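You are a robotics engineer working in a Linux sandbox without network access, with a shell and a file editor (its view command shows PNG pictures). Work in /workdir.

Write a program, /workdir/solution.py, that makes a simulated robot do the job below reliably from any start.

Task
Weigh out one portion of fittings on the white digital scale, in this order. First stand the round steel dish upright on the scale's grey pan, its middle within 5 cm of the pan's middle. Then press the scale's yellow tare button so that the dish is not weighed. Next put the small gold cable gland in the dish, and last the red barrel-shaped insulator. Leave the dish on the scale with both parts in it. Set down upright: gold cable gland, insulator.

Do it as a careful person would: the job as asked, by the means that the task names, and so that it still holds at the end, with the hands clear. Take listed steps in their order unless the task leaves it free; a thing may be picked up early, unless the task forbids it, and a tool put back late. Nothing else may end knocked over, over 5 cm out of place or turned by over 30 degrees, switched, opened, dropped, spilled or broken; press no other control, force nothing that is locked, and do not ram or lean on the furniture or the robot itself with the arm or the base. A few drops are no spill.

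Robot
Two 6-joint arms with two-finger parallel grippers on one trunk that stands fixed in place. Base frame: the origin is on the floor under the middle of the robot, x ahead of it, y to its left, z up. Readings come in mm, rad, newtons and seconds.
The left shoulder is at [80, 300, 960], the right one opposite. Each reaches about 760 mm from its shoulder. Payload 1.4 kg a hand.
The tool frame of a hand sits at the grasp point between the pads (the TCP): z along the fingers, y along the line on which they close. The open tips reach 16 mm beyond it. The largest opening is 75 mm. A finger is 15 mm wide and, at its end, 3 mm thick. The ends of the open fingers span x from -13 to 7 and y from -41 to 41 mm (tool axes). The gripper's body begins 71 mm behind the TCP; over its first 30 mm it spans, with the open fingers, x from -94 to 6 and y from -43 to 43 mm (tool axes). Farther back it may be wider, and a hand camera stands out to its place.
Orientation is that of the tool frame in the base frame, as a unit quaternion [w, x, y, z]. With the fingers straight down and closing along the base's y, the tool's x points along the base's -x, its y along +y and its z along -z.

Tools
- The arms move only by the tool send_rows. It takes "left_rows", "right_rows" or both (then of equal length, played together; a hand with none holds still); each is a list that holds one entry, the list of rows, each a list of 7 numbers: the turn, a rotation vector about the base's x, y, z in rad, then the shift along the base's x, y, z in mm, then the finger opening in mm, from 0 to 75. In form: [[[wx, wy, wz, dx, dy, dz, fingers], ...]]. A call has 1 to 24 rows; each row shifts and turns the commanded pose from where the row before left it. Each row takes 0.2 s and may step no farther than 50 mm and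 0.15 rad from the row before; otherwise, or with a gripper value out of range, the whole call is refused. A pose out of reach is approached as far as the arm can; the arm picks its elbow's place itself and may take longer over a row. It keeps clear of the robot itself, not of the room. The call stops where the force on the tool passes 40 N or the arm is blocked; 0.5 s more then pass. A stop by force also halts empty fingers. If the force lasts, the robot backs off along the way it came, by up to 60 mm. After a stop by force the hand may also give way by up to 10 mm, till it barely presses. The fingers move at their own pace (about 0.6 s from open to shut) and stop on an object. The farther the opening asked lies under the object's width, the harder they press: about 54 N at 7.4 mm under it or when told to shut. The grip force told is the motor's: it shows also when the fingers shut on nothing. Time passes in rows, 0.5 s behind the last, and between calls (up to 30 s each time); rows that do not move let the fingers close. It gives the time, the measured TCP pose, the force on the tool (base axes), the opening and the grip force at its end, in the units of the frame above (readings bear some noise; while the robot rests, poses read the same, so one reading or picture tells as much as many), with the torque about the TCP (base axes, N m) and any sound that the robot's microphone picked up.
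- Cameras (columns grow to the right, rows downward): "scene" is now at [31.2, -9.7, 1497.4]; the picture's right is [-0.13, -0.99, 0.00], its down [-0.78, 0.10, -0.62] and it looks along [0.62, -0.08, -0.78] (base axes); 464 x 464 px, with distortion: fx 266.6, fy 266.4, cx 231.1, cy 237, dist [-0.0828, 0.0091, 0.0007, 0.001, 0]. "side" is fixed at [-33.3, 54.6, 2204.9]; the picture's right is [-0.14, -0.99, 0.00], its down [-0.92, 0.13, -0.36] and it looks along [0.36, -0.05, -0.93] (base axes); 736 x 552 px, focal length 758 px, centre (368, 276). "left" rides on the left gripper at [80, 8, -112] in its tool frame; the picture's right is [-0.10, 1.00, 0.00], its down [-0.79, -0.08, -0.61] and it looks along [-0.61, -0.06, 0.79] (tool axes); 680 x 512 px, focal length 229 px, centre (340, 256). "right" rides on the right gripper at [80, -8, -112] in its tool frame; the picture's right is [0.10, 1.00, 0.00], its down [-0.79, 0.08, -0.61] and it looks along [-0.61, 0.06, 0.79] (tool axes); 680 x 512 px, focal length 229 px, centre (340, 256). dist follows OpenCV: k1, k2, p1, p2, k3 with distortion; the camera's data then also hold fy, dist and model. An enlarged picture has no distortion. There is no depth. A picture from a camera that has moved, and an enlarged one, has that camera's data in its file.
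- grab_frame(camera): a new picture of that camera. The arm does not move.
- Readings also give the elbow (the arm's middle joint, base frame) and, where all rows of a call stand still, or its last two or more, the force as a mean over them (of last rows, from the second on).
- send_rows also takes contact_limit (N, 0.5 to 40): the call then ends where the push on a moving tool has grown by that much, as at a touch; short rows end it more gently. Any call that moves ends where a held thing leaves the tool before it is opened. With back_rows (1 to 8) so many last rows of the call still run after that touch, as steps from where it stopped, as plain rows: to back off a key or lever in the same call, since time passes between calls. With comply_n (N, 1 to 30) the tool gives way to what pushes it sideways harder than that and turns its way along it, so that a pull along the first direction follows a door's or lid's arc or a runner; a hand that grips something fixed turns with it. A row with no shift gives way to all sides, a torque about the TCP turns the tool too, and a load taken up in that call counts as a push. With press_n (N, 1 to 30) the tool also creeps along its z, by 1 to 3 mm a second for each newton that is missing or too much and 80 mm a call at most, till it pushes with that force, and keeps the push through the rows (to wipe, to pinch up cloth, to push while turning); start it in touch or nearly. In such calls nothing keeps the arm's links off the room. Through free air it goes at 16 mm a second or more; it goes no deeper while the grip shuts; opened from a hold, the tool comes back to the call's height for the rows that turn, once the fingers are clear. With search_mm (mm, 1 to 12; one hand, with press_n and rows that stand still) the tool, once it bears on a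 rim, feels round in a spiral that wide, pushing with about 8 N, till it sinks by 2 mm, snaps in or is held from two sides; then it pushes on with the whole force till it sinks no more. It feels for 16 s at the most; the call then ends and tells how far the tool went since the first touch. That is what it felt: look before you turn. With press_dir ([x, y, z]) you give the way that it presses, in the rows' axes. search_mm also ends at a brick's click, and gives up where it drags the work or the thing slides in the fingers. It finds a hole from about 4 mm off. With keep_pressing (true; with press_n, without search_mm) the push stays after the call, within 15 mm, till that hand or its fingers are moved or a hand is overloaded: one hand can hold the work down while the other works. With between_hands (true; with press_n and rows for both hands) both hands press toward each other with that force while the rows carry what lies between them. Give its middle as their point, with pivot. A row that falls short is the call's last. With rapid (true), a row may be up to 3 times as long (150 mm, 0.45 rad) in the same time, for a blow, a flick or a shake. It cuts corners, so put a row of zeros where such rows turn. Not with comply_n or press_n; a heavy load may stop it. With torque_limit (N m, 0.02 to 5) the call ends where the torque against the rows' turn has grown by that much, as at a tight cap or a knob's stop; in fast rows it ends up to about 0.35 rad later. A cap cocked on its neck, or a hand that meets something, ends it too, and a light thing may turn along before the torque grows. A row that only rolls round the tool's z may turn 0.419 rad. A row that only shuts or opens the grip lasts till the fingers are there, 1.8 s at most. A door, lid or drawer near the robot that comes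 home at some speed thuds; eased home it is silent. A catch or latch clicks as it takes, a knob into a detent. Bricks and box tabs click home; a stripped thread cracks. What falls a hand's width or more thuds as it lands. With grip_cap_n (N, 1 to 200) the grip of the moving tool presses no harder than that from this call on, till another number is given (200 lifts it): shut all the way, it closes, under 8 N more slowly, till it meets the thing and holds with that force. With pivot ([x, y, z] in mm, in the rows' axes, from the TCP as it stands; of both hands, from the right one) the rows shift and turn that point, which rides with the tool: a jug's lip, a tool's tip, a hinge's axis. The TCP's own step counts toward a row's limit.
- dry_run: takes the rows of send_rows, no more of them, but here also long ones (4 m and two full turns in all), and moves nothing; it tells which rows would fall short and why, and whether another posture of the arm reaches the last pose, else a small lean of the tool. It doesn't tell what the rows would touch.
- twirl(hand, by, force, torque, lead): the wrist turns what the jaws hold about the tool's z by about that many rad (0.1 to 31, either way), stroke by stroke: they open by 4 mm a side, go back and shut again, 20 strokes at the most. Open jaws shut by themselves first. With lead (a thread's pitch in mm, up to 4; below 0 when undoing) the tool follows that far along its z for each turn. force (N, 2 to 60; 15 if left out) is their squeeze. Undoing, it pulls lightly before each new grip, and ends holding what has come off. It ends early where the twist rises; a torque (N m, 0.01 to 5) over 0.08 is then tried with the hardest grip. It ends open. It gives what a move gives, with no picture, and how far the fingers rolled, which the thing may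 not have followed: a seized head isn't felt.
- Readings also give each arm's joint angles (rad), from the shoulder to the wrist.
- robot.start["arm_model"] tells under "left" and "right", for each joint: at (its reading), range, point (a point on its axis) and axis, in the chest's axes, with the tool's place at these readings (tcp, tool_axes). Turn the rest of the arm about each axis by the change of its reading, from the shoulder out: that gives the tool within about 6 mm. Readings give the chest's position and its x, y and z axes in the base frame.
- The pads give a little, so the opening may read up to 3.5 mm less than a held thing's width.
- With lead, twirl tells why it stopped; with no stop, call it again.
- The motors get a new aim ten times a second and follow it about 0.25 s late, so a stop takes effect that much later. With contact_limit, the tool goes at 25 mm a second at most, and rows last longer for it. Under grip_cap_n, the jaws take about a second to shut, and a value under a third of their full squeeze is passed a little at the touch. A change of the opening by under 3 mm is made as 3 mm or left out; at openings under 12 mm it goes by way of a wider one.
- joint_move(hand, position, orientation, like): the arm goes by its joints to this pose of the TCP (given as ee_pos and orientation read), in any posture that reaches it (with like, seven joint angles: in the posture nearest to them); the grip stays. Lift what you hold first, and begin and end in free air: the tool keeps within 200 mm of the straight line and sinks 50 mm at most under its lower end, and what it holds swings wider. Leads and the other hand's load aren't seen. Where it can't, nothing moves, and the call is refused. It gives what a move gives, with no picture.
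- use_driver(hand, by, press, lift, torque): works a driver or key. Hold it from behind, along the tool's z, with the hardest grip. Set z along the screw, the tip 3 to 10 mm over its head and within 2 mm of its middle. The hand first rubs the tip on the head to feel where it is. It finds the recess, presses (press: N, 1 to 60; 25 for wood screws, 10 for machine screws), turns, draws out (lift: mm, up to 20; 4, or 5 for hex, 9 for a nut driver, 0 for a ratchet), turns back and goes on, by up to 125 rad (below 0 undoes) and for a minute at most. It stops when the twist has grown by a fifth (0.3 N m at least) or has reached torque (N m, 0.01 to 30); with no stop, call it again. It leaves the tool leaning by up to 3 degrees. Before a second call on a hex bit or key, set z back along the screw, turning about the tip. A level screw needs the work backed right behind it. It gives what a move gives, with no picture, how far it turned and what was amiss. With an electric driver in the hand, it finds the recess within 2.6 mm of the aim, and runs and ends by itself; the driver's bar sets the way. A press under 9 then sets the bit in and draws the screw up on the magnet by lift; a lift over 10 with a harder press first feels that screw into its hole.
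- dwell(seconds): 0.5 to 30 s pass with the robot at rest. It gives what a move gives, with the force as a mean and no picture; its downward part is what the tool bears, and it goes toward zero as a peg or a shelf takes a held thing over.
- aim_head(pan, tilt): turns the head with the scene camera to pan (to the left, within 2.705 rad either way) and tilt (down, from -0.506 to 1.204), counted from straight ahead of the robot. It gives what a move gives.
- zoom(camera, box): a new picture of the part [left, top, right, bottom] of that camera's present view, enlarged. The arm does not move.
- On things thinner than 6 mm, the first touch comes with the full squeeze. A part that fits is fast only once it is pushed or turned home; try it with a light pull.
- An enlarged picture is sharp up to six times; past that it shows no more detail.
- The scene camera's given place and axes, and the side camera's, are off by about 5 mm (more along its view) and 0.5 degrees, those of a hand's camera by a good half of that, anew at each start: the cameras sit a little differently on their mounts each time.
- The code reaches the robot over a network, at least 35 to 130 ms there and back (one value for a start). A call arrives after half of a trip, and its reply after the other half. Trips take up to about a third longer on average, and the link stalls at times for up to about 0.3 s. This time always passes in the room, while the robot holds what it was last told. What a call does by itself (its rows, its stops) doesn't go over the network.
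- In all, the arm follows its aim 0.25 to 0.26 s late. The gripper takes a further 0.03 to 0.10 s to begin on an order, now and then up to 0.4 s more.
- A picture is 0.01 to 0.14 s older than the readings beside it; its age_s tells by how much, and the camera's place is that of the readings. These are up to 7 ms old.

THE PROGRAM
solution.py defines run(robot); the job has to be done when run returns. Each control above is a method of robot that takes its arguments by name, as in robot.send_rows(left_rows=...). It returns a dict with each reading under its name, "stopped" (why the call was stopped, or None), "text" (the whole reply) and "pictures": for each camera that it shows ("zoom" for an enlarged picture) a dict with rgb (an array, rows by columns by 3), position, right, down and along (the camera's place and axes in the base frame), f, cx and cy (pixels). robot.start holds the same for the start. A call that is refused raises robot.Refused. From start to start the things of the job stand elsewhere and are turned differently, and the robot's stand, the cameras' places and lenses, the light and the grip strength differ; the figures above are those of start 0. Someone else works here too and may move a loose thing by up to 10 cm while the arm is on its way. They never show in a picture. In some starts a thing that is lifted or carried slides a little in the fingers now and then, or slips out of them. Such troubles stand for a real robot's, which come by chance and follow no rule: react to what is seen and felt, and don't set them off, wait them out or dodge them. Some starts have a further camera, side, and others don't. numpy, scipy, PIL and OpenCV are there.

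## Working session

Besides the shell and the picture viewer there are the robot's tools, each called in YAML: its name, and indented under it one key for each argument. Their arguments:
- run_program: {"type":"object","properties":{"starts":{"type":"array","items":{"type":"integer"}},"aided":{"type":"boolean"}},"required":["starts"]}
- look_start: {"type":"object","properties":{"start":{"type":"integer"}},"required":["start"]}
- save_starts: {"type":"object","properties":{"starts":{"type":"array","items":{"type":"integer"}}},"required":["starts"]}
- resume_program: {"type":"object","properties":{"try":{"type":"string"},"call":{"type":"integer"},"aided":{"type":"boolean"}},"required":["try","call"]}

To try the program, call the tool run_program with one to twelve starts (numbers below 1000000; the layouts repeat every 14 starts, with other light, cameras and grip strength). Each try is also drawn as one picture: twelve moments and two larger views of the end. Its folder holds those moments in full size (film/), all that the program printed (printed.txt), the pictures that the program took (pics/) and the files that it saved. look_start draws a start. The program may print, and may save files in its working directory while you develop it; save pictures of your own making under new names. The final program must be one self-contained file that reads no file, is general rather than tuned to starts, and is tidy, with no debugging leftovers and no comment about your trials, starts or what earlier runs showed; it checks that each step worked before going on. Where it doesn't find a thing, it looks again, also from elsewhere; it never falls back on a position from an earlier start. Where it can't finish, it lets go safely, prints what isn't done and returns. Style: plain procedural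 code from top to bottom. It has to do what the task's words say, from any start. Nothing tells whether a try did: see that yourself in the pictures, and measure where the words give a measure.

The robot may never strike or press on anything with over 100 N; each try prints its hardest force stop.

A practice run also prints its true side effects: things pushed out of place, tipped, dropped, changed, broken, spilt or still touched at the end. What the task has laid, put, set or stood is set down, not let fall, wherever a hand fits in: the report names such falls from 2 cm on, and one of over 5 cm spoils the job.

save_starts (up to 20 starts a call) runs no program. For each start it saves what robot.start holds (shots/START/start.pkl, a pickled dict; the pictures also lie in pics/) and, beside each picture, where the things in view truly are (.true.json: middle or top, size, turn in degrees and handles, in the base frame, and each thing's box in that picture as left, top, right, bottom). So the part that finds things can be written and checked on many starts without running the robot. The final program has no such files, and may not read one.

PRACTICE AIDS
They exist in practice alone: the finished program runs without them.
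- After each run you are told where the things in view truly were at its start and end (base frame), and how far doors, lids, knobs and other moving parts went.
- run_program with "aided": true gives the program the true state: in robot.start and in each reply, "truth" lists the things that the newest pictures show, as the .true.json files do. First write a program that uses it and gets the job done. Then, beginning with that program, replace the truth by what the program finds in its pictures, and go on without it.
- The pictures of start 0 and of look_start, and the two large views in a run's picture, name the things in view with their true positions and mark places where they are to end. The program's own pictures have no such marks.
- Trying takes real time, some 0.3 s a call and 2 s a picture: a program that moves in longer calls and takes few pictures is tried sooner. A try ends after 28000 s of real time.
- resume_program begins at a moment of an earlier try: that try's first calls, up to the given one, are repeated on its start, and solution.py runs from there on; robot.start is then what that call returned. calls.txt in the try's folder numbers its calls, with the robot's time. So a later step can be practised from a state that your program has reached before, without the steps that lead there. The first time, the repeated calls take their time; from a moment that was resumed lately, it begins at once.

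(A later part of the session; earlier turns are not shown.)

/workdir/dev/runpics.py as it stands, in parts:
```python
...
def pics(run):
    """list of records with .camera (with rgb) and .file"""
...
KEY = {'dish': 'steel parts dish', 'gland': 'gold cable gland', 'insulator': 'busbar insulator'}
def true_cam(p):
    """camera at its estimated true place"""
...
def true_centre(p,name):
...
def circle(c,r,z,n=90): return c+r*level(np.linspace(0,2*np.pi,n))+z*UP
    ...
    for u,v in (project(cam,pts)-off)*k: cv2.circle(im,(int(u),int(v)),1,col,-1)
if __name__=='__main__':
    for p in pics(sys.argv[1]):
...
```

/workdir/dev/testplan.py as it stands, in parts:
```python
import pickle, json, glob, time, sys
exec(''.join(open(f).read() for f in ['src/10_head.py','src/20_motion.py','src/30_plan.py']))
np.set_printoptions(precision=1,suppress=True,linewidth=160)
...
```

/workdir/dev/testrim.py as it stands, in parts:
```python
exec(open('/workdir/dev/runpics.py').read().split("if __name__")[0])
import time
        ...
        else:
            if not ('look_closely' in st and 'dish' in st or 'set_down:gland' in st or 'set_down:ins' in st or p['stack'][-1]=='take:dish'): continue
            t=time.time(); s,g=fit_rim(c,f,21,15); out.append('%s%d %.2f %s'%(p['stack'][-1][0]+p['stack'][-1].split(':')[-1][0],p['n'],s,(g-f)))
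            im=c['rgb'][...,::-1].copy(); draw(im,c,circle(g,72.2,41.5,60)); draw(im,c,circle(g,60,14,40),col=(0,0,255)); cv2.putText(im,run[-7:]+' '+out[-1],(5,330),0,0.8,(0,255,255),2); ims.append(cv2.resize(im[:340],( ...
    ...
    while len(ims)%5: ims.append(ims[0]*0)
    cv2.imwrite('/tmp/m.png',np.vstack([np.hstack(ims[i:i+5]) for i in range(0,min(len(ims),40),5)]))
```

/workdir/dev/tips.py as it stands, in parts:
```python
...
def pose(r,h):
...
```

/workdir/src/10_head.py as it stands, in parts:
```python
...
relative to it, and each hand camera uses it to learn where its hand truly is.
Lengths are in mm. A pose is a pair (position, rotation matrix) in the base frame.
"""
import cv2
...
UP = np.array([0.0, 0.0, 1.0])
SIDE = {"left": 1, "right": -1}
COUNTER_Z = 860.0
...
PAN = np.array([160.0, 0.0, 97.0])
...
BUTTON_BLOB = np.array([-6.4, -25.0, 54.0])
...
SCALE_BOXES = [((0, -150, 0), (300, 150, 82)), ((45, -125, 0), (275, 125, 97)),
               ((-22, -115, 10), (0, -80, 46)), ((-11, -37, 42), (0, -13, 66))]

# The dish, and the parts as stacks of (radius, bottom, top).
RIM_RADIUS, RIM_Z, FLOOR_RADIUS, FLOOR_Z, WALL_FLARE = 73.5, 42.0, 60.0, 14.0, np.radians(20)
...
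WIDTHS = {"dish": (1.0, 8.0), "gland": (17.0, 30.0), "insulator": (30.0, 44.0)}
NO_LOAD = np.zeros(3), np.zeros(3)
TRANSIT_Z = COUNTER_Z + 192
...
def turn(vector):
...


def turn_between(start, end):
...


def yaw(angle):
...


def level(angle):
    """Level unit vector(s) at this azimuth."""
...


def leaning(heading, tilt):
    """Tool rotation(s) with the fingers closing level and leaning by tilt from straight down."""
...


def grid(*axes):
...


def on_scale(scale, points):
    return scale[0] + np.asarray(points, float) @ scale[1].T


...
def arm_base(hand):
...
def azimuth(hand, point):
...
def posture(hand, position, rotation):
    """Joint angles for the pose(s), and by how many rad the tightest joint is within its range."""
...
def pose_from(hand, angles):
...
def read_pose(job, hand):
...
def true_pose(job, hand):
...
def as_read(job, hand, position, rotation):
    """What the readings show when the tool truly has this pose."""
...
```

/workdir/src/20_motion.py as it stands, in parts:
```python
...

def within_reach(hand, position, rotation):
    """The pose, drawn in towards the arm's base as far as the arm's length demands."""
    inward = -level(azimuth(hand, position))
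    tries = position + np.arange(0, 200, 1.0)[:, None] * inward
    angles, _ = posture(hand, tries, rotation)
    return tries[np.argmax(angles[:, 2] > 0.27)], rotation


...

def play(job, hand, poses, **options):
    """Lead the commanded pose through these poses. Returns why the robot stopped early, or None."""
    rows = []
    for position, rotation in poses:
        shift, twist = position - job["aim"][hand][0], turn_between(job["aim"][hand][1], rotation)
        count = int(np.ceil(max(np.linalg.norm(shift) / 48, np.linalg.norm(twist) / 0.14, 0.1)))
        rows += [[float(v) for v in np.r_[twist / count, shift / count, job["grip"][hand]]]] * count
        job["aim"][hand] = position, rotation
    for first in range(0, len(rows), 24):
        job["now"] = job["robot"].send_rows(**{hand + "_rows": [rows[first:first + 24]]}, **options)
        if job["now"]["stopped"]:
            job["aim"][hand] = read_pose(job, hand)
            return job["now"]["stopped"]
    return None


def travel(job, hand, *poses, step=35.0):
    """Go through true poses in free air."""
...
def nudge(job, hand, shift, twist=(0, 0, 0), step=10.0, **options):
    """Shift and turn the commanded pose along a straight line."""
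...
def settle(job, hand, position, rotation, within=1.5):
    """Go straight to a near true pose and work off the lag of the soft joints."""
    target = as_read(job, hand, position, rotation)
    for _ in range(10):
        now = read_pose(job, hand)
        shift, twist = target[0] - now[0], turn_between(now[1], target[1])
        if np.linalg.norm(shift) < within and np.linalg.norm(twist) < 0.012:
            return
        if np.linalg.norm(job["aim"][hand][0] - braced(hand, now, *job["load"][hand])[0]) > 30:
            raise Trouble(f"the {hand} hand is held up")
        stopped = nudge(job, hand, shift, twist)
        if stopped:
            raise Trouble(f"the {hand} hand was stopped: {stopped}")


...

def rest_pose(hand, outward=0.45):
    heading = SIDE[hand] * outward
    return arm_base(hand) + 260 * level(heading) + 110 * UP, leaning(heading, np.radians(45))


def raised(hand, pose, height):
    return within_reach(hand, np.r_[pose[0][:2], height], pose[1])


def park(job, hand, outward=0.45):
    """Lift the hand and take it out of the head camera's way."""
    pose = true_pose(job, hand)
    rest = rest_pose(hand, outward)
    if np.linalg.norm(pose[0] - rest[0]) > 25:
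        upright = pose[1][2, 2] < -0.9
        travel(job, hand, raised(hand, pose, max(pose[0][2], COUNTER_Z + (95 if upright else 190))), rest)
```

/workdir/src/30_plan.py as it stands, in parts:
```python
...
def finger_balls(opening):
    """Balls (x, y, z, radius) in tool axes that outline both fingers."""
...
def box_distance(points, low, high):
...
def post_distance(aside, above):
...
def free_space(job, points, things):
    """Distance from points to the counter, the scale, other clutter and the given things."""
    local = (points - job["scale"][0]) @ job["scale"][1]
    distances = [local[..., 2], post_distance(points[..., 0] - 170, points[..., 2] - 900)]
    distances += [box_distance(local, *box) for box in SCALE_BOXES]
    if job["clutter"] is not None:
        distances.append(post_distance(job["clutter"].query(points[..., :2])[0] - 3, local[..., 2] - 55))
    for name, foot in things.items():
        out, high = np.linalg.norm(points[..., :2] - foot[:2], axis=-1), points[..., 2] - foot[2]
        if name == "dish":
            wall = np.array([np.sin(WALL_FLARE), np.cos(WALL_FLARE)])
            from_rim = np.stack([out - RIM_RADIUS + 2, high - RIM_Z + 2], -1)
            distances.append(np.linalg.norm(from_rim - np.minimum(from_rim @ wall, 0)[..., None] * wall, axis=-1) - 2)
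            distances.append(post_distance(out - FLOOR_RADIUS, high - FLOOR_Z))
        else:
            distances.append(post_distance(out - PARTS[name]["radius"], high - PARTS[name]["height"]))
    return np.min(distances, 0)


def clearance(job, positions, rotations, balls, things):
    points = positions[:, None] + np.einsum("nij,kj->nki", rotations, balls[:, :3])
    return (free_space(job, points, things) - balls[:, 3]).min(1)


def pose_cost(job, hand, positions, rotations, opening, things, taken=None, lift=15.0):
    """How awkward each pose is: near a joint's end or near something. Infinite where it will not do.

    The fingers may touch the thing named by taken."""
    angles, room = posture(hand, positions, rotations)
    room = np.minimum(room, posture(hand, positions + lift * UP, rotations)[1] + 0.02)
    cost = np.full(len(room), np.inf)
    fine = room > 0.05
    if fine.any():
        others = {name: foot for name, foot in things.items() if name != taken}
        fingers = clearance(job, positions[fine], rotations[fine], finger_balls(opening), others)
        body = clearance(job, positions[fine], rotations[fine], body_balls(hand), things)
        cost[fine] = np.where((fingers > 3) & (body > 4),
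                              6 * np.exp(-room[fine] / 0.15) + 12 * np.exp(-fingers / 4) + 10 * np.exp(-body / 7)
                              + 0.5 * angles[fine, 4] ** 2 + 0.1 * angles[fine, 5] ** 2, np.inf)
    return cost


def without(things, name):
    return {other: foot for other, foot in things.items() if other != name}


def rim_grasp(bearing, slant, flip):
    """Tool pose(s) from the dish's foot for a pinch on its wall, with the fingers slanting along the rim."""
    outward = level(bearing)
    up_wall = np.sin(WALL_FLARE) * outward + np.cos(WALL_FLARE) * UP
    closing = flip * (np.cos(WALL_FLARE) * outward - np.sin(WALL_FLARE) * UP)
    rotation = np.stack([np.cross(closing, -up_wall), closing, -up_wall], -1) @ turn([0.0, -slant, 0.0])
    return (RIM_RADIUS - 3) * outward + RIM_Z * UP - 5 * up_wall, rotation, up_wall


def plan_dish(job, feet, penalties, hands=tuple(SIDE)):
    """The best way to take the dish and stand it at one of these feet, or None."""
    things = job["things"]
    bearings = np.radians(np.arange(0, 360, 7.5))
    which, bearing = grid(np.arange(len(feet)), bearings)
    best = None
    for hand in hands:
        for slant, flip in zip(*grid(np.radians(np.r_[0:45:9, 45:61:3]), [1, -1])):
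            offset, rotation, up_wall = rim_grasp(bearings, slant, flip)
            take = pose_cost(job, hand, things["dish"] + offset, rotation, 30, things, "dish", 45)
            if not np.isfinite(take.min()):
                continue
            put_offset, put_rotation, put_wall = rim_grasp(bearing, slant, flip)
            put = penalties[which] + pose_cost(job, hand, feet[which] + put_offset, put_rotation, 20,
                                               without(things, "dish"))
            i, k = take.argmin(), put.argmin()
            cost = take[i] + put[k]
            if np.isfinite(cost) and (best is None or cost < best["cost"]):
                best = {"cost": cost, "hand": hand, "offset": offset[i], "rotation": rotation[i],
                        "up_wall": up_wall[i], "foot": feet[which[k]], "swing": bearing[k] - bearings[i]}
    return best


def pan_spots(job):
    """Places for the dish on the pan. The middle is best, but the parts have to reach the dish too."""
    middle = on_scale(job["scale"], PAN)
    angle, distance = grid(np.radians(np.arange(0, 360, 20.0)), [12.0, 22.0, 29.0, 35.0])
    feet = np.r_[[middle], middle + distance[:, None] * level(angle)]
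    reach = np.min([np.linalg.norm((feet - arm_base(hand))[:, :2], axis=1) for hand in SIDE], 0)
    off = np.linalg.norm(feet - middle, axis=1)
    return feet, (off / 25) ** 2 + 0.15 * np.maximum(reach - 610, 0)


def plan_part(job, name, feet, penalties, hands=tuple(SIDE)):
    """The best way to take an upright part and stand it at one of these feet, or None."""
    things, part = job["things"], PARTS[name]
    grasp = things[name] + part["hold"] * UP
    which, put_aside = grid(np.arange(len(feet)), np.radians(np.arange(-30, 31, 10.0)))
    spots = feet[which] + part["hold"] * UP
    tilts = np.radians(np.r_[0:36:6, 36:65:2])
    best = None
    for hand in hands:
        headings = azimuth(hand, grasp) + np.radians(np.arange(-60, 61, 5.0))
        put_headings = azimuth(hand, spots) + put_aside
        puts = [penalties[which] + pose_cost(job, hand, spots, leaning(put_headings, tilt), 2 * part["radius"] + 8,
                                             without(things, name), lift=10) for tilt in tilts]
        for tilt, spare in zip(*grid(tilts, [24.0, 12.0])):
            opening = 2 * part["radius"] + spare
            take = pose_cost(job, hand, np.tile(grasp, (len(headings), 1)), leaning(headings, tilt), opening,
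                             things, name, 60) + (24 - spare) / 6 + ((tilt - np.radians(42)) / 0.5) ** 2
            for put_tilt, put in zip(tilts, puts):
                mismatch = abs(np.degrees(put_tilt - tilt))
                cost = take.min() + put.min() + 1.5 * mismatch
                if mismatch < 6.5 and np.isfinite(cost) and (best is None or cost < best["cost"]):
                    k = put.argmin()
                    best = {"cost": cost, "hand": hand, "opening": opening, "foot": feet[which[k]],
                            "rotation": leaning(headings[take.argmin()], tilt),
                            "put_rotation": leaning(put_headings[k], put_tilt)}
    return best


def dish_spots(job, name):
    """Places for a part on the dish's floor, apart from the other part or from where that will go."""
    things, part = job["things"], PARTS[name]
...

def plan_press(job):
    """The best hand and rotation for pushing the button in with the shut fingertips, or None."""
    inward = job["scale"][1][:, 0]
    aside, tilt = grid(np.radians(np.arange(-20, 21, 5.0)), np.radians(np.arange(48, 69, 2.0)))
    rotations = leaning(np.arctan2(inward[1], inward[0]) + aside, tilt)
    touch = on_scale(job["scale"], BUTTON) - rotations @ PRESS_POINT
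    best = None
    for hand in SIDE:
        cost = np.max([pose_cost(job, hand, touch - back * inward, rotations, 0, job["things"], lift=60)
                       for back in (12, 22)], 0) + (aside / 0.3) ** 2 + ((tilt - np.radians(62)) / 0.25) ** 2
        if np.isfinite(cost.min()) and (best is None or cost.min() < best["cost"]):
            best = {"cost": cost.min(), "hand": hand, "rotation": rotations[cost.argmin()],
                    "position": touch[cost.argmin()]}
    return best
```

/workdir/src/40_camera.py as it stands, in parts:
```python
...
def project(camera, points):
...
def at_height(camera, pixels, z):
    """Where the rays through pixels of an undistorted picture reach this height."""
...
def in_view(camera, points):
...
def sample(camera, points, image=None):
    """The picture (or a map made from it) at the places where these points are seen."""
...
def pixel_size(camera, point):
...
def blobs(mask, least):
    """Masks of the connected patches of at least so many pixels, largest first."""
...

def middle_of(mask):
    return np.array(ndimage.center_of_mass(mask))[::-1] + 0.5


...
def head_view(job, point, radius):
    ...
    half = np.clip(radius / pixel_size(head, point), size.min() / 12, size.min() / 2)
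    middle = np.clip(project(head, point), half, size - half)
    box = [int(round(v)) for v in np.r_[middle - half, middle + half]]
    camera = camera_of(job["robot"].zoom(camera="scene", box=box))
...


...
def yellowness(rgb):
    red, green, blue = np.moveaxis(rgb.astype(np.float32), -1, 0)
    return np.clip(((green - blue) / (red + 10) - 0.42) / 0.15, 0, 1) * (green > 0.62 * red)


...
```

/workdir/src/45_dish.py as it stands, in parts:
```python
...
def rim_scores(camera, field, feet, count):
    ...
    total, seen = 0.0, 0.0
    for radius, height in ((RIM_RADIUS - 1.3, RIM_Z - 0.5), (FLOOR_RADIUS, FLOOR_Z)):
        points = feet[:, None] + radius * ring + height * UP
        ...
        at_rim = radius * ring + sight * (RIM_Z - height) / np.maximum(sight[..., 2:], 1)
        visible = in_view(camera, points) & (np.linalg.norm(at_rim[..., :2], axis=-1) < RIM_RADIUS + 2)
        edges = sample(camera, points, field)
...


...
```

```bash
cd /workdir && export OMP_NUM_THREADS=1 OPENBLAS_NUM_THREADS=1; cp -r src dev/src_v1; python3 - <<'EOF'
import re
s=open('src/10_head.py').read()
a=s.index('# The dish, and the parts'); b=s.index('NO_LOAD =')
s=s[:a]+'''# The dish. The parts are stacks of (radius, bottom, top) with a ring-shaped mark on the top.
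RIM_RADIUS, RIM_Z, FLOOR_RADIUS, FLOOR_Z, WALL_FLARE = 75.0, 42.0, 64.0, 14.0, np.radians(20)
PARTS = {
    "gland": {"stack": [(10, 0, 8), (13.2, 8, 14), (10, 14, 20), (12.5, 20, 35)], "mark": (0.0, 4.6),
              "radius": 14.0, "height": 35.0, "lying": 12.0, "hold": 25.0, "shallow": 10.0, "spread": 32.0},
    "insulator": {"stack": [(17.7, 0, 7), (19.9, 7, 29), (17.7, 29, 40)], "mark": (3.0, 5.6),
                  "radius": 21.0, "height": 40.0, "lying": 18.0, "hold": 25.0, "shallow": 5.0, "spread": 26.0},
}
WEIGHTS = {"dish": 3.2, "gland": 0.8, "insulator": 1.0}
WIDTHS = {"dish": (1.0, 8.0), "gland": (16.0, 40.0), "insulator": (29.0, 46.0)}
'''+s[b:]
s=s.replace('''Lengths are in mm. A pose is a pair (position, rotation matrix) in the base frame.
''','''Lengths are in mm, in the base frame. A pose of a hand is a pair (position, rotation matrix).
A place of a thing is a pair (middle of its underside, direction from there to its top).
''')
s=s.replace('''def on_scale(scale, points):
    return scale[0] + np.asarray(points, float) @ scale[1].T
''','''def apart(points, other):
    """Level distance(s)."""
    return np.linalg.norm((points - other)[..., :2], axis=-1)


def ramp(values, middle, width):
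    """A soft step from 0 to 1."""
    return np.clip((values - middle) / width + 0.5, 0, 1)


def on_scale(scale, points):
    return scale[0] + np.asarray(points, float) @ scale[1].T


def tipped_to(axis):
    """A rotation that takes the upright to this axis."""
    return yaw(np.arctan2(axis[1], axis[0])) @ turn([0.0, np.arccos(np.clip(axis[2], -1, 1)), 0.0])


def resting(name, spot, axis):
    """The place of a part that rests with its middle above this spot."""
    part = PARTS[name]
    half = part["height"] / 2
    return spot + (half * abs(axis[2]) + part["lying"] * np.hypot(*axis[:2])) * UP - half * axis, axis


def middle(name, place):
    return place[0] + place[1] * (PARTS[name]["height"] if name in PARTS else RIM_Z) / 2
''')
open('src/10_head.py','w').write(s)

s=open('src/20_motion.py').read()
a=s.index('def within_reach'); b=s.index('def play')
s=s[:a]+'''def within_reach(hand, position, rotation, bend=0.27):
    """The pose, drawn in until the elbow has this bend, and leaned forward as far as the wrist needs."""
    heading = azimuth(hand, position)
    tries = position - np.arange(0, 200, 1.0)[:, None] * level(heading)
    for lean in np.radians(np.arange(0, 120, 1.5)):
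        leaned = turn(-lean * level(heading + np.pi / 2)) @ rotation
        angles, _ = posture(hand, tries, leaned)
        k = np.argmax(angles[:, 2] > bend)
        if angles[k, 2] > bend and angles[k, 3] < 1.52:
            break
    return tries[k], leaned


def route(hand, start, end, step):
    """Poses from start to end, swinging about the arm's base, with a soft start and stop."""
    base = arm_base(hand)
    ends = np.array([np.r_[azimuth(hand, position), apart(position, base), position[2] - base[2],
                           posture(hand, position, rotation)[0]] for position, rotation in (start, end)])
    change = ends[1] - ends[0]
    length = np.linalg.norm(change[1:3]) + abs(change[0]) * ends[:, 1].max()
    angle = abs(change[3]) + np.linalg.norm([change[4:7].sum(), change[7], change[8]])
    count = int(np.ceil(1.5 * max(length / step, angle / min(0.12, step / 150), 0.1)))
    poses = []
    for t in np.arange(1, count + 1) / count:
        swing, out, high, *angles = ends[0] + t * t * (3 - 2 * t) * change
        poses.append(within_reach(hand, base + out * level(swing) + high * UP, pose_from(hand, angles)[1]))
    return poses


'''+s[b:]
s=s.replace("    target = as_read(job, hand, position, rotation)\n    for _ in range(10):","    target = within_reach(hand, *as_read(job, hand, position, rotation))\n    for _ in range(10):")
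a=s.index('def rest_pose')
s=s[:a]+'''def raised(hand, pose, height):
    """The pose at another height, with the elbow no straighter than it is."""
    bend = np.clip(posture(hand, *pose)[0][2], 0.27, 0.75)
    return within_reach(hand, np.r_[pose[0][:2], height], pose[1], bend)


def hover(job, hand, pose, step=35.0):
    """Rise, cross above everything and come down to this pose."""
    here = true_pose(job, hand)
    travel(job, hand, raised(hand, here, max(here[0][2], TRANSIT_Z)),
           raised(hand, pose, max(pose[0][2], TRANSIT_Z)), pose, step=step)


def relax(job, hand):
    """Take the spring out of the joints by commanding the pose that the tool has."""
    position, rotation = read_pose(job, hand)
    nudge(job, hand, position - job["aim"][hand][0], turn_between(job["aim"][hand][1], rotation))


def park(job, hand, outward=0.45):
    """Lift the hand and take it out of the head camera's way."""
    heading = SIDE[hand] * outward
    rest = arm_base(hand) + 260 * level(heading) + 110 * UP, leaning(heading, np.radians(45))
    here = true_pose(job, hand)
    if np.linalg.norm(here[0] - rest[0]) > 25:
        travel(job, hand, raised(hand, here, max(here[0][2], TRANSIT_Z)), rest)


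'''
open('src/20_motion.py','w').write(s)

s=open('src/30_plan.py').read()
a=s.index('    for name, foot in things.items():\n        out, high'); b=s.index('def clearance')
s=s[:a]+'''    for name, (foot, axis) in things.items():
        high = (points - foot) @ axis
        out = np.linalg.norm(points - foot - high[..., None] * axis, axis=-1)
        if name == "dish":
            wall = np.array([np.sin(WALL_FLARE), np.cos(WALL_FLARE)])
            from_rim = np.stack([out - RIM_RADIUS + 3, high - RIM_Z + 2], -1)
            distances.append(np.linalg.norm(from_rim - np.minimum(from_rim @ wall, 0)[..., None] * wall, axis=-1) - 2)
            distances.append(post_distance(out - FLOOR_RADIUS, high - FLOOR_Z))
        else:
            half = PARTS[name]["height"] / 2
            distances.append(post_distance(out - PARTS[name]["radius"], abs(high - half) - half))
    return np.min(distances, 0)


'''+s[b:]
s=s.replace('''        others = {name: foot for name, foot in things.items() if name != taken}
        fingers = clearance(job, positions[fine], rotations[fine], finger_balls(opening), others)''','''        fingers = clearance(job, positions[fine], rotations[fine], finger_balls(opening), without(things, taken))''')
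s=s.replace("return {other: foot for other, foot in things.items() if other != name}","return {other: place for other, place in things.items() if other != name}")
s=s.replace("(RIM_RADIUS - 3) * outward","(RIM_RADIUS - 4) * outward")
a=s.index('def plan_dish'); b=s.index('def plan_press')
s=s[:a]+'''def pan_spots(job):
    """Spots for the dish on the pan, with their costs. The middle is best, but the parts have to get there too."""
    centre = on_scale(job["scale"], PAN)
    angle, distance = grid(np.radians(np.arange(0, 360, 20.0)), [12.0, 22.0, 29.0, 35.0])
    feet = np.r_[[centre], centre + distance[:, None] * level(angle)]
    reach = np.min([apart(feet, arm_base(hand)) for hand in SIDE], 0)
    return feet, (apart(feet, centre) / 25) ** 2 + 0.15 * np.maximum(reach - 610, 0)


def plan_dish(job, feet, penalties):
    """The best way to take the dish and stand it at one of these feet, or None."""
    things = job["things"]
    bearings = np.radians(np.arange(0, 360, 7.5))
    which, bearing = grid(np.arange(len(feet)), bearings)
    best = None
    for hand in SIDE:
        for slant, flip in zip(*grid(np.radians(np.r_[0:45:9, 45:61:3]), [1, -1])):
            offset, rotation, up_wall = rim_grasp(bearings, slant, flip)
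            take = pose_cost(job, hand, things["dish"][0] + offset, rotation, 30, things, "dish", 45)
            if not np.isfinite(take.min()):
                continue
            put_offset, put_rotation, _ = rim_grasp(bearing, slant, flip)
            put = penalties[which] + pose_cost(job, hand, feet[which] + put_offset, put_rotation, 20,
                                               without(things, "dish"))
            i, k = take.argmin(), put.argmin()
            cost = take[i] + put[k]
            if np.isfinite(cost) and (best is None or cost < best["cost"]):
                best = {"cost": cost, "name": "dish", "hand": hand, "opening": 30.0, "offset": offset[i],
                        "rotation": rotation[i], "way": up_wall[i], "foot": feet[which[k]],
                        "put_rotation": put_rotation[k], "into_dish": False}
    return best


def in_dish(job, name):
    things = job["things"]
    return name in things and apart(middle(name, things[name]), things["dish"][0]) < FLOOR_RADIUS


def dish_spots(job, name):
    """Spots for a part in the dish, with their costs: apart from the other part or from where that will go."""
    part = PARTS[name]
    floor = job["things"]["dish"][0] + FLOOR_Z * UP
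    angle, share = grid(np.radians(np.arange(0, 360, 20.0)), [0.4, 0.75, 1.0])
    feet = np.r_[[floor], floor + part["spread"] * share[:, None] * level(angle)]
    other, = set(PARTS) - {name}
    if in_dish(job, other):
        rival = middle(other, job["things"][other])
    else:
        hand = min(SIDE, key=lambda h: apart(floor, arm_base(h)))
        rival = floor - PARTS[other]["spread"] * level(azimuth(hand, floor))
    gap = apart(feet, rival) - part["radius"] - PARTS[other]["radius"]
    return feet, 12 * np.exp(-gap / 6) + apart(feet, floor) / 50


def part_grips(name, depth):
    """The ways to hold a part, as tool poses from its foot: across it at every slant, and by its ends."""
    part = PARTS[name]
    tilts = np.radians(np.arange(-180, 180, 3.0))
    rotations = np.r_[leaning(0 * tilts, tilts), turn([[np.pi / 2, 0, 0], [-np.pi / 2, 0, 0]])]
    heights = np.r_[0 * tilts + part["hold"], [part["height"] / 2] * 2]
    return heights[:, None] * UP - depth * rotations[:, :, 2], rotations


def grip_costs(job, hand, name, place, grips, spare, lift):
    """For each grip on a part at this place: the cost of the best tool pose, and that pose's turn of the part."""
    frames = tipped_to(place[1]) @ yaw(np.radians(np.arange(0, 360, 6.0)))
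    positions, rotations = place[0] + np.einsum("sij,gj->gsi", frames, grips[0]), frames @ grips[1][:, None]
    usable = (rotations[..., 2, 2] < -0.3) & (abs(rotations[..., 2, 1]) < 0.25)
    cost = np.full(usable.shape, np.inf)
    cost[usable] = 60 * rotations[usable][:, 2, 1] ** 2 + pose_cost(
        job, hand, positions[usable], rotations[usable], 2 * PARTS[name]["radius"] + spare,
        dict(job["things"], **{name: place}), name, lift)
    return cost.min(1), frames[cost.argmin(1)]


def plan_part(job, name, stops, spare):
    """The first move of the best way to stand a part in the dish, or None.

    On the way it may be put down at some of the stops, to be taken anew with another grip or hand."""
    start = job["things"][name]
    grips = part_grips(name, 0.0 if start[1][2] > 0.9 else PARTS[name]["shallow"])
    feet, penalties = dish_spots(job, name)
    places = [start] + stops + [(foot, UP) for foot in feet]
    count = 1 + len(stops)
    tables = [[grip_costs(job, hand, name, place, grips, *((spare, 25) if k < count else (8, 10))) for hand in SIDE]
              for k, place in enumerate(places)]
    costs = np.array([[cost for cost, _ in row] for row in tables])
    axes = grips[1][:, 2]
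    askew = np.degrees(np.arccos(np.clip(axes @ axes.T, -1, 1)))
    askew = np.where(askew < 16, askew + (askew / 5) ** 2, np.inf)
    to_go = np.r_[np.full(count, np.inf), penalties]
    for _ in range(3):
        arrive = costs[1:] + to_go[1:, None, None]
        carry = arrive.min(0)[:, None] + askew
        total = costs[:count] + carry.min(2) + 30
        to_go[:count] = total.min((1, 2))
    if not np.isfinite(to_go[0]):
        return None
    h, grip = np.unravel_index(total[0].argmin(), total[0].shape)
    put_grip = carry[h, grip].argmin()
    k = 1 + arrive[:, h, put_grip].argmin()
    frame = tables[0][h][1][grip]
    put_rotation = tables[k][h][1][put_grip] @ grips[1][put_grip]
    spot = middle(name, places[k]) - middle(name, resting(name, np.zeros(3), places[k][1]))
    return {"cost": to_go[0] + 24 - spare, "name": name, "hand": list(SIDE)[h],
            "opening": 2 * PARTS[name]["radius"] + spare, "offset": frame @ grips[0][grip],
            "rotation": frame @ grips[1][grip], "way": UP, "foot": resting(name, spot, put_rotation @ axes[grip])[0],
            "put_rotation": put_rotation, "into_dish": k >= count}


'''+s[b:]
open('src/30_plan.py','w').write(s)

s=open('src/45_dish.py').read()
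s=s.replace("(RIM_RADIUS - 1.3, RIM_Z - 0.5)","(RIM_RADIUS, RIM_Z - 1)").replace("RIM_RADIUS + 2","RIM_RADIUS + 1").replace("np.linalg.norm(at_rim[..., :2], axis=-1)","apart(at_rim, 0)")
open('src/45_dish.py','w').write(s+'\n\n')
s=open('src/40_camera.py').read()
s=s.replace('''    middle = np.clip(project(head, point), half, size - half)
    box = [int(round(v)) for v in np.r_[middle - half, middle + half]]''','''    pixel = np.clip(project(head, point), half, size - half)
    box = [int(round(v)) for v in np.r_[pixel - half, pixel + half]]''').replace('middle_of','centroid')
s=s.replace("np.clip(((green - blue) / (red + 10) - 0.42) / 0.15, 0, 1)","ramp((green - blue) / (red + 10), 0.495, 0.15)")
open('src/40_camera.py','w').write(s)
EOF
cat > src/47_parts.py <<'EOF'
# ---------------------------------------------------------------- seeing the parts

def colour_maps(camera):
    """How much each pixel looks like each part, like an orange terminal block, and like the wooden counter."""
    red, green, blue = np.moveaxis(cv2.GaussianBlur(camera["rgb"].astype(np.float32), (0, 0), 0.8), -1, 0)
    strength, hue = 1 - blue / (red + 5), green / (red + 5)
    wood = (strength > 0.28) & (strength < 0.62) & (hue > 0.66) & (hue < 0.9) & (red > 50)
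    usual, light = (np.median(strength[wood]), np.median(red[wood])) if wood.mean() > 0.01 else (0.46, 190.0)
    lit = ramp(red / light, 0.2, 0.1)
    redness = 2 * (1 - hue) - strength
    strong = ramp(strength, usual + 0.14, 0.06)
    return {"gland": lit * strong * ramp(hue, 0.52, 0.06), "insulator": lit * ramp(redness, 0.42, 0.1),
            "orange": lit * strong * ramp(-hue, -0.52, 0.06) * ramp(-redness, -0.42, 0.1), "wood": wood * (1 - strong)}


def outline(camera, name, place):
    """A small picture of the part, 1 on its body and negative on its mark, and where in the view that begins."""
    (foot, axis), part = place, PARTS[name]
    ring = level(np.arange(16) * np.pi / 8) @ tipped_to(axis).T
    shapes = [(np.r_[radius * ring + low * axis, radius * ring + high * axis], 1.0) for radius, low, high in part["stack"]]
    top = part["height"] * axis
    if (camera["position"] - foot - top) @ axis > 0:
        shapes += [(top + part["mark"][1] * ring, -3.0), (top + part["mark"][0] * ring, 1.0)]
    pixels = [project(camera, foot + points) for points, _ in shapes]
    corner = np.floor(np.concatenate(pixels).min(0)).astype(int)
    size = np.ceil(np.concatenate(pixels).max(0)).astype(int) - corner
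    picture = np.zeros(2 * np.minimum(size[::-1], 400), np.float32)
    for points, (_, value) in zip(pixels, shapes):
        cv2.fillConvexPoly(picture, cv2.convexHull((2 * (points - corner)).astype(np.int32)), value)
    return cv2.resize(picture, None, fx=0.5, fy=0.5, interpolation=cv2.INTER_AREA), corner


def match_part(camera, evidence, name, place, reach):
    """Slide the part's outline over the evidence (-1 to 1 for each pixel), by up to reach.

    Returns the area that it explains, how well it fits, and the pixel at which its middle then lies."""
    picture, corner = outline(camera, name, place)
    size = pixel_size(camera, middle(name, place))
    margin = int(min(reach / size, 150)) + 1
    window = cv2.warpAffine(evidence, np.c_[np.eye(2), margin - corner],
                            (picture.shape[1] + 2 * margin, picture.shape[0] + 2 * margin), borderValue=0.0)
    _, best, _, where = cv2.minMaxLoc(cv2.matchTemplate(window, picture, cv2.TM_CCORR))
    return best * size ** 2, best / abs(picture).sum(), project(camera, middle(name, place)) + where - margin


def part_evidence(job, camera, name):
    """For and against the part in each pixel. The other part and the button may hide it or pass for it."""
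    maps = colour_maps(camera)
    other, = set(PARTS) - {name}
    evidence = (2 * maps[name] - 1) * (1 - (maps[other] if name == "gland" else 0))
    button = on_scale(job["scale"], BUTTON_BLOB)
    if name == "gland" and in_view(camera, button):
        cv2.circle(evidence, [int(v) for v in project(camera, button)], int(15 / pixel_size(camera, button)), 0, -1)
    return evidence.astype(np.float32)


def support(job, camera, pixel, above):
    """The spot on the dish's floor, the pan or the counter under what is seen at this pixel, so far above it."""
    if "dish" in job["things"]:
        floor = job["things"]["dish"][0] + FLOOR_Z * UP
        spot = at_height(camera, pixel, floor[2] + above) - above * UP
        if apart(spot, floor) < FLOOR_RADIUS:
            return spot
    spot = at_height(camera, pixel, COUNTER_Z + PAN[2] + above) - above * UP
    if box_distance((spot - job["scale"][0]) @ job["scale"][1], *SCALE_BOXES[1]) < 1:
        return spot
    return at_height(camera, pixel, COUNTER_Z + above) - above * UP


def find_part(job, camera, name):
    """The best fit of the part in this picture, upright, lying or upside down, and its place."""
    evidence = part_evidence(job, camera, name)
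    best = 0.0, 0.0, None
    for patch in blobs(evidence > 0.3, 60):
        spot = support(job, camera, centroid(patch), 20)
        area = patch.sum() * pixel_size(camera, spot) ** 2
        if not (200 < spot[0] < 900 and 200 < area < 3500):
            continue
        for axis in np.r_[[UP, -UP], level(np.radians(np.arange(0, 360, 7.5)))]:
            above, pixel = middle(name, resting(name, np.zeros(3), axis))[2], centroid(patch)
            for reach in (15, 2):
                place = resting(name, support(job, camera, pixel, above), axis)
                explained, fit, pixel = match_part(camera, evidence, name, place, reach)
            if explained > best[0]:
                best = explained, fit, resting(name, support(job, camera, pixel, above), axis)
    return best[1:]


def follow_part(job, camera, name, place):
    """How well the part fits near this place, and the least shift of its foot that agrees with the picture."""
    evidence = part_evidence(job, camera, name)
    foot, axis = place
    for reach in (25, 5):
        centre = middle(name, (foot, axis))
        _, fit, pixel = match_part(camera, evidence, name, (foot, axis), reach)
        ray = at_height(camera, pixel, centre[2]) - camera["position"]
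        foot = foot + camera["position"] + ray * np.linalg.norm(centre - camera["position"]) / np.linalg.norm(ray) - centre
    return fit, foot


EOF
cat > dev/testpart.py <<'EOF'
exec(open('/workdir/dev/runpics.py').read().split("if __name__")[0])
import time
mode=sys.argv[1]; ims=[]
def tile(c,job,name,place,text):
    pic,corner=outline(c,name,place); ev=part_evidence(job,c,name)
    im=c['rgb'][...,::-1].copy(); e=np.repeat(((ev+1)*127).astype(np.uint8)[...,None],3,-1)
    cs,_=cv2.findContours((pic>0.5).astype(np.uint8),cv2.RETR_LIST,cv2.CHAIN_APPROX_NONE,offset=tuple(int(v) for v in corner)); cv2.drawContours(e,cs,-1,(0,200,0),1)
    m=middle(name,place); h=int(36/pixel_size(c,m)); u,v=project(c,m).astype(int)
    cut=lambda a: cv2.resize(np.pad(a,((h,h),(h,h),(0,0)))[max(v,0):v+2*h,max(u,0):u+2*h],(120,120),interpolation=cv2.INTER_AREA)
    o=np.vstack([cut(im),cut(e)]); cv2.putText(o,text,(2,11),0,0.38,(255,0,0),1); ims.append(o)
for run in sorted(sum([glob.glob(g) for g in sys.argv[2:]],[])):
    out=[]; seen=set()
    for p in pics(run):
        if 'scale' not in p['job']: continue
        head=p['args']['camera']=='scene'; st=' '.join(p['stack'])
        if head!=(mode!='hand') or (head and 'box' not in p['args']): continue
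        if not head and p['args']['camera'] not in p['job']['mount']: continue
        c=true_cam(p); job=dict(p['job']); job['things']={'dish':(true_centre(p,'dish')-21*UP,UP)} if KEY['dish'] in p['truth'] else {}
        for name in PARTS:
            if KEY[name] not in p['truth']: continue
            m=true_centre(p,name); T=p['truth'][KEY[name]]
            if m[2]<850 or not in_view(c,m): continue
            if head:
                big=p['args']['box'][2]-p['args']['box'][0]>140
                key=(name,tuple((m//6).astype(int)))
                if big!=(mode=='tile') or key in seen or not in_view(c,m+25*level(np.arange(4)*np.pi/2)).all(): continue
                seen.add(key); t=time.time(); fit,place=find_part(job,c,name)
                if place is None: out.append(name[0]+' NONE'); continue
                out.append('%s%d %.2f %s %s%s'%(name[0],p['n'],fit,(middle(name,place)-m)[:2],'U' if place[1][2]>0.9 else 'D' if place[1][2]<-0.9 else 'L%.0f'%np.degrees(np.arctan2(place[1][1],place[1][0])),'' if T['tilt']<5 else ' (tilt %d yaw %d)'%(T['tilt'],T['yaw'])))
                tile(c,job,name,place,run[-2:]+' '+name[0]+str(p['n'])+' %.2f '%fit+out[-1].split(']')[1][:6])
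            elif ('look_closely' in st or p['stack'][-1]=='take:'+name) and name in st and m[2]<890:
                axis=p['job']['things'][name][1] if isinstance(p['job']['things'][name],tuple) else UP
                place=(m-PARTS[name]['height']/2*axis,axis); fit,foot=follow_part(job,c,name,place)
                out.append('%s%d %.2f %s'%(name[0],p['n'],fit,foot-place[0])); tile(c,job,name,(foot,axis),run[-2:]+' '+out[-1][:9])
    print(run[-8:],' | '.join(out))
while len(ims)%14: ims.append(ims[0]*0)
cv2.imwrite('/tmp/m.png',np.vstack([np.hstack(ims[i:i+14]) for i in range(0,min(len(ims),70),14)]))
EOF
time python3 dev/testpart.py tile 'runs/00[67]*'; python3 dev/testpart.py close 'runs/00[67]*'
```

```text
6_start1 g7 0.83 [-0.7  0. ] U | i7 0.62 [-1.   0.1] U | g167 0.87 [ 9.3 -0.8] L-15 | i225 0.80 [ 1.5 -0.4] U
7_start0 i7 0.65 [-0.5  1.4] U | g8 0.85 [ 1.7 -2.3] D | g109 0.98 [-345.7  300.5] L68 | i145 0.81 [ 2.4 -1.7] U
_start12 g7 0.80 [-1.  -0.5] U | i7 0.62 [-0.5  1.1] U
7_start2 g8 0.81 [-97.2  93.8] L98 | i10 0.73 [-0.8  0.2] U | g122 0.82 [-374.   -12.1] L98 | i158 0.77 [2.6 0.3] U
7_start3 g7 0.75 [-132.3  292.6] L30 | i7 0.61 [-0.5  0.4] U | g130 0.91 [9.  0.9] L0 | i180 0.85 [ 1.2 -0.4] U
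7_start4 g7 0.98 [-73.8 382.6] L82 | i7 0.80 [-0.1  0.1] U | g117 0.91 [-378.7  348.3] L82 | i156 0.83 [ 2.  -0.8] U
7_start5 i8 0.73 [-1.   0.6] U | g9 1.00 [-154.9  225.8] L-22 | g121 0.92 [-393.8  343.2] L23
7_start6 g7 0.80 [-0.8  0.8] U | i7 0.61 [-0.3  1.6] U | g118 0.88 [10.6 -3.1] L-15 | i155 0.73 [3.2 0.2] U
7_start7 g7 0.78 [-1.4  0. ] U | i7 0.59 [-1.1  0.9] U | g129 0.90 [9.  0.7] L0 | i154 0.67 [-0.9  0.5] L-135 (tilt 90 yaw -46)
6_start1 g11 0.96 [-0.5  0.1] U | i11 0.71 [-0.6  0.6] U | g170 0.94 [ 4.4 -0.8] D | i228 0.82 [ 1.3 -0.3] U
7_start0 g11 0.83 [-0.9  0. ] U | i12 0.72 [-0.1  1.7] U | g110 0.92 [10.7 -1.4] L-15 | i146 0.86 [ 2.7 -1.1] U
_start12 g11 0.94 [-0.9 -0. ] U | i12 0.67 [-0.1  0.8] U | g125 0.35 [  99.3 -184.6] L68
7_start2 g12 0.93 [-0.9 -0.7] U | i13 0.85 [-0.3  0.3] U | g123 0.93 [4.3 1.2] D | i159 0.83 [2.6 0.6] U
7_start3 g11 0.94 [-0.4 -0.4] U | i12 0.67 [-0.3  0.5] U | g131 0.94 [5.2 0.7] D | i181 0.89 [ 1.6 -0.1] U
7_start4 g11 1.00 [-77.4  92.3] L-90 | i11 0.85 [0.1 0.6] U | g118 0.87 [2.1 0.3] U | i157 0.87 [ 2.9 -1.2] U
7_start5 g12 0.93 [-0.3 -0.1] U | i13 0.83 [-0.3  0.7] U | g122 0.85 [2.6 0.1] U | i160 0.85 [ 2.1 -0.6] U
7_start6 g11 0.88 [-0.7  0.9] U | i12 0.68 [-0.1  1.5] U | g119 0.94 [ 7.7 -1.9] D | i156 0.76 [ 2.5 -0.1] U
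7_start7 g11 0.86 [-1.3  0.1] U | i12 0.65 [-1.2  1.3] U | g130 0.94 [5.  0.5] D | i155 0.76 [-0.9  0.6] L-135 (tilt 90 yaw -46)
real	0m8.467s
user	0m8.181s
sys	0m0.208s
```

View /tmp/m.png

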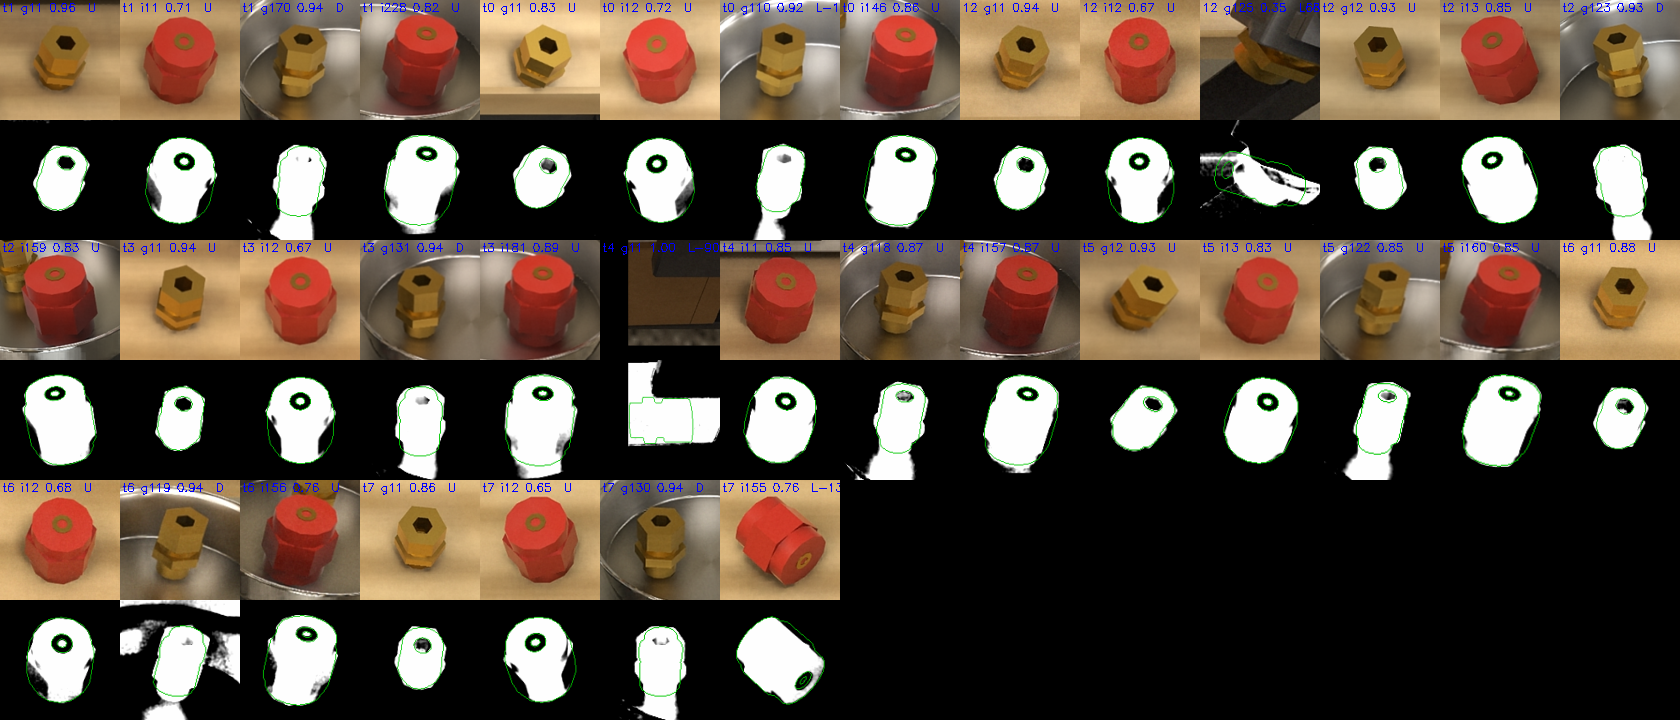

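```bash
cd /workdir && export OMP_NUM_THREADS=1 OPENBLAS_NUM_THREADS=1; python3 - <<'EOF'
s=open('src/47_parts.py').read()
a=s.index('def colour_maps'); b=s.index('def match_part')
s=s[:a]+'''def colour_maps(camera):
    """How much each pixel looks like each part, like an orange terminal block, and like the wooden counter."""
    red, green, blue = np.moveaxis(cv2.GaussianBlur(camera["rgb"].astype(np.float32), (0, 0), 0.8), -1, 0)
    strength, hue = 1 - blue / (red + 5), green / (red + 5)
    redness = 2 * (1 - hue) - strength
    wood = (strength > 0.25) & (strength < 0.62) & (hue > 0.66) & (hue < 0.9) & (red > 50)
    strong = ramp(strength, max(np.percentile(np.r_[strength[wood], 0], 75), 0.46) + 0.11, 0.06)
    size = max(1.3 * (camera["position"][2] - COUNTER_Z), 130) / camera["f"][0]
    around = cv2.morphologyEx(red, cv2.MORPH_CLOSE, np.ones((int(5 / size) * 2 + 1,) * 2, np.uint8))
    lit = ramp(red, 28, 12)
    return {"gland": lit * strong * ramp(hue, 0.52, 0.06) * ramp(red / (around + 1), 0.55, 0.15),
            "insulator": lit * ramp(redness, 0.32, 0.12), "wood": wood * (1 - strong),
            "orange": lit * strong * ramp(-hue, -0.52, 0.06) * ramp(-redness, -0.32, 0.12)}


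def outline(camera, name, place):
    """A small picture of the part, positive on its body and negative around it and on its mark, and its corner."""
    (foot, axis), part = place, PARTS[name]
    ring = level(np.arange(16) * np.pi / 8) @ tipped_to(axis).T
    shapes = [(np.r_[(radius + grow) * ring + (low - grow) * axis, (radius + grow) * ring + (high + grow) * axis], value)
              for grow, value in ((3, -1.0), (0, 1.0)) for radius, low, high in part["stack"]]
    top = part["height"] * axis
    if (camera["position"] - foot - top) @ axis > 0:
        shapes += [(top + part["mark"][1] * ring, -4.0), (top + part["mark"][0] * ring, 1.0)]
    pixels = [project(camera, foot + points) for points, _ in shapes]
    corner = np.floor(np.concatenate(pixels).min(0)).astype(int)
    size = np.ceil(np.concatenate(pixels).max(0)).astype(int) - corner
    picture = np.zeros(2 * np.minimum(size[::-1], 400), np.float32)
    for points, (_, value) in zip(pixels, shapes):
        cv2.fillConvexPoly(picture, cv2.convexHull((2 * (points - corner)).astype(np.int32)), value)
    return cv2.resize(picture, None, fx=0.5, fy=0.5, interpolation=cv2.INTER_AREA), corner


'''+s[b:]
s=s.replace("if not (200 < spot[0] < 900 and 200 < area < 3500):","if not (job[\"front\"] < (spot - job[\"scale\"][0]) @ job[\"scale\"][1][:, 0] < 450 and 200 < area < 3500):")
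s=s.replace('''def support(job''','''def counter_front(job, camera):
    """How far inward of the scale's front the counter's wood is seen to end (a negative number)."""
    inward, across = np.meshgrid(np.arange(-60, -400, -2.0), np.arange(-150, 151, 5.0))
    points = on_scale(job["scale"], np.stack([inward, across, 0 * across], -1))
    wood = sample(camera, points, colour_maps(camera)["wood"]).mean(0)
    return inward[0, np.argmax(np.r_[wood[:-1], 0] < 0.25)]


def support(job''')
open('src/47_parts.py','w').write(s)
s=open('dev/testpart.py').read()
s=s.replace("        for name in PARTS:","        if not out and not seen and head and mode=='tile': print('front',counter_front(job,c),end=' ')\n        job.setdefault('front',-195)\n        for name in PARTS:")
open('dev/testpart.py','w').write(s)
EOF
python3 dev/testpart.py tile 'runs/00[67]*'; python3 dev/testpart.py close 'runs/00[67]*'; cp /tmp/m.png /tmp/m1.png;  python3 dev/testpart.py hand 'runs/00[67]*'; python3 -c "
import cv2,numpy as np
cv2.imwrite('/tmp/m.png',np.vstack([cv2.imread('/tmp/m1.png'),cv2.imread('/tmp/m.png')]))"
```

```text
front -162.0 6_start1 g7 0.91 [-0.9  0.1] U | i7 0.87 [-0.4  0.7] U | g167 0.78 [ 1.7 -0.4] U | i225 0.80 [ 1.8 -0.6] U
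front -124.0 7_start0 i7 0.89 [-0.2  1.5] U | g8 0.88 [-0.9 -0.5] U | g109 0.82 [2.2 0.5] U | i145 0.85 [ 2.2 -1.7] U
front -160.0 _start12 g7 0.93 [-1.1 -0.4] U | i7 0.86 [0.  0.5] U
front -206.0 7_start2 g8 0.92 [-1.4 -1. ] U | i10 0.89 [-0.6  0.4] U | g122 0.79 [1.6 0.4] U | i158 0.90 [2.7 0.6] U
front -160.0 7_start3 g7 0.91 [-1.2 -0.2] U | i7 0.85 [0.1 0.1] U | g130 0.83 [1.5 1.1] U | i180 0.79 [ 1.9 -0.5] U
front -158.0 7_start4 g7 0.87 [-1.1 -0.1] U | i7 0.91 [-0.1  0.1] U | g117 0.80 [2.3 0.9] U | i156 0.83 [ 2.9 -1. ] U
front -188.0 7_start5 i8 0.89 [-0.8  0.5] U | g9 0.92 [ 0.1 -0.7] U | g121 0.78 [ 3.  -0.1] U
front -398.0 7_start6 g7 0.91 [-1.   0.9] U | i7 0.87 [-0.4  1.5] U | g118 0.88 [ 3.1 -0.6] U | i155 0.87 [ 3.  -0.4] U
front -216.0 7_start7 g7 0.90 [-1.7  0.1] U | i7 0.84 [-0.4  1.5] U | g129 0.86 [1.8 0.9] U | i154 0.88 [-1.7  0.7] L-135 (tilt 90 yaw -46)
6_start1 g11 0.90 [-0.3  0.5] U | i11 0.91 [-0.5  0.7] U | g170 0.82 [ 1.9 -0.1] U | i228 0.83 [ 2.1 -0.6] U
7_start0 g11 0.79 [-0.7  0.1] U | i12 0.91 [-0.2  1.8] U | g110 0.87 [2.7 0. ] U | i146 0.88 [ 2.8 -1. ] U
_start12 g11 0.90 [-1.1  0. ] U | i12 0.90 [0.1 0.9] U | g125 0.45 [  98.8 -186.1] L60
7_start2 g12 0.91 [-1.  -0.7] U | i13 0.93 [-0.3  0.3] U | g123 0.80 [1.9 0.5] U | i159 0.92 [2.3 0.9] U
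7_start3 g11 0.94 [-0.6  0. ] U | i12 0.90 [-0.1  0.3] U | g131 0.83 [1.8 0.9] U | i181 0.83 [ 2.5 -0.5] U
7_start4 g11 0.72 [-1.   0.7] U | i11 0.93 [0.2 0.6] U | g118 0.82 [2.3 0.3] U | i157 0.85 [ 3.4 -1.2] U
7_start5 g12 0.93 [-0.3  0.1] U | i13 0.93 [-0.2  0.7] U | g122 0.87 [ 2.9 -0.2] U | i160 0.89 [ 2.  -0.1] U
7_start6 g11 0.91 [-0.9  1. ] U | i12 0.91 [-0.6  1.2] U | g119 0.92 [ 3.  -0.1] U | i156 0.89 [ 3.4 -0.1] U
7_start7 g11 0.88 [-1.2  0.1] U | i12 0.86 [-0.8  1.1] U | g130 0.83 [1.8 0.6] U | i155 0.90 [-0.7  0.7] L-135 (tilt 90 yaw -46)
6_start1 g124 0.88 [-1.3  1.9 -1. ] | i180 0.92 [-1.2  1.4 -0.5]
7_start0 g79 0.89 [-1.8 -2.4 -0.3] | g82 0.75 [-1.7 -2.4 -0.3] | g87 0.78 [0.4 0.5 0.5] | i117 0.93 [-0.6  1.7  1.7] | i120 0.82 [-0.3  0.9  1.5] | i123 0.93 [0.1 0.4 2.2]
_start12 g100 0.86 [-0.6  0.2 -0.5] | g103 0.79 [-0.6  0.2 -1.1] | g106 0.72 [ 0.  -0.1 -0.6]
7_start2 g91 0.89 [-0.6 -2.   1.3] | g94 0.85 [-1.4 -2.   0.4] | g97 0.86 [-1.4 -2.   1. ] | i130 0.89 [-0.5  0.2 -0.9] | i133 0.81 [-0.2  0.8 -1.1] | i136 0.89 [-0.   0.7 -1.1]
7_start3 g100 0.89 [-0.  0. -0.] | g103 0.82 [-0.4  0.4 -0.6] | g106 0.76 [-0.3  0.4 -0.6] | i138 0.90 [-1.2  1.2 -0.1] | i141 0.83 [-1.7  1.5 -0.7] | i148 0.90 [-1.2  1.3  0.4]
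7_start4 g79 0.76 [-1.7  1.3  1.2] | g82 0.61 [-1.7  0.2 -0.6] | g85 0.63 [-2.2  0.6 -0.2] | i125 0.93 [-0.3  0.5 -0. ] | i128 0.87 [-0.2 -0.1 -0.5] | i134 0.90 [ 0.2 -0.6 -0.5]
7_start5 g88 0.85 [-0.3 -1.1  0.1] | g91 0.79 [-0.7 -2.2  0.2] | g94 0.73 [-0.6 -1.7  0.1] | i128 0.89 [-0.5  0.4 -0.5] | i131 0.77 [-0.1 -0.8 -1.1] | i135 0.87 [ 0.1 -0.6 -0.5]
7_start6 g87 0.85 [0. 0. 0.] | g90 0.78 [-0.2  1.2 -0.6] | g93 0.77 [ 0.   1.8 -0.1] | i126 0.91 [-2.   2.5  0.3] | i129 0.78 [-3.1  2.9 -0.8] | i132 0.88 [-3.3  3.4 -0.9]
7_start7 g100 0.89 [0. 0. 0.] | g103 0.87 [-0.7  0.9 -0.6] | g106 0.86 [ 0.3 -0.4  0.6] | i138 0.87 [-2.5  1.8  0.8] | i141 0.80 [-4.   2.6  1.3] | i144 0.83 [-4.2  2.3  1.4]
```

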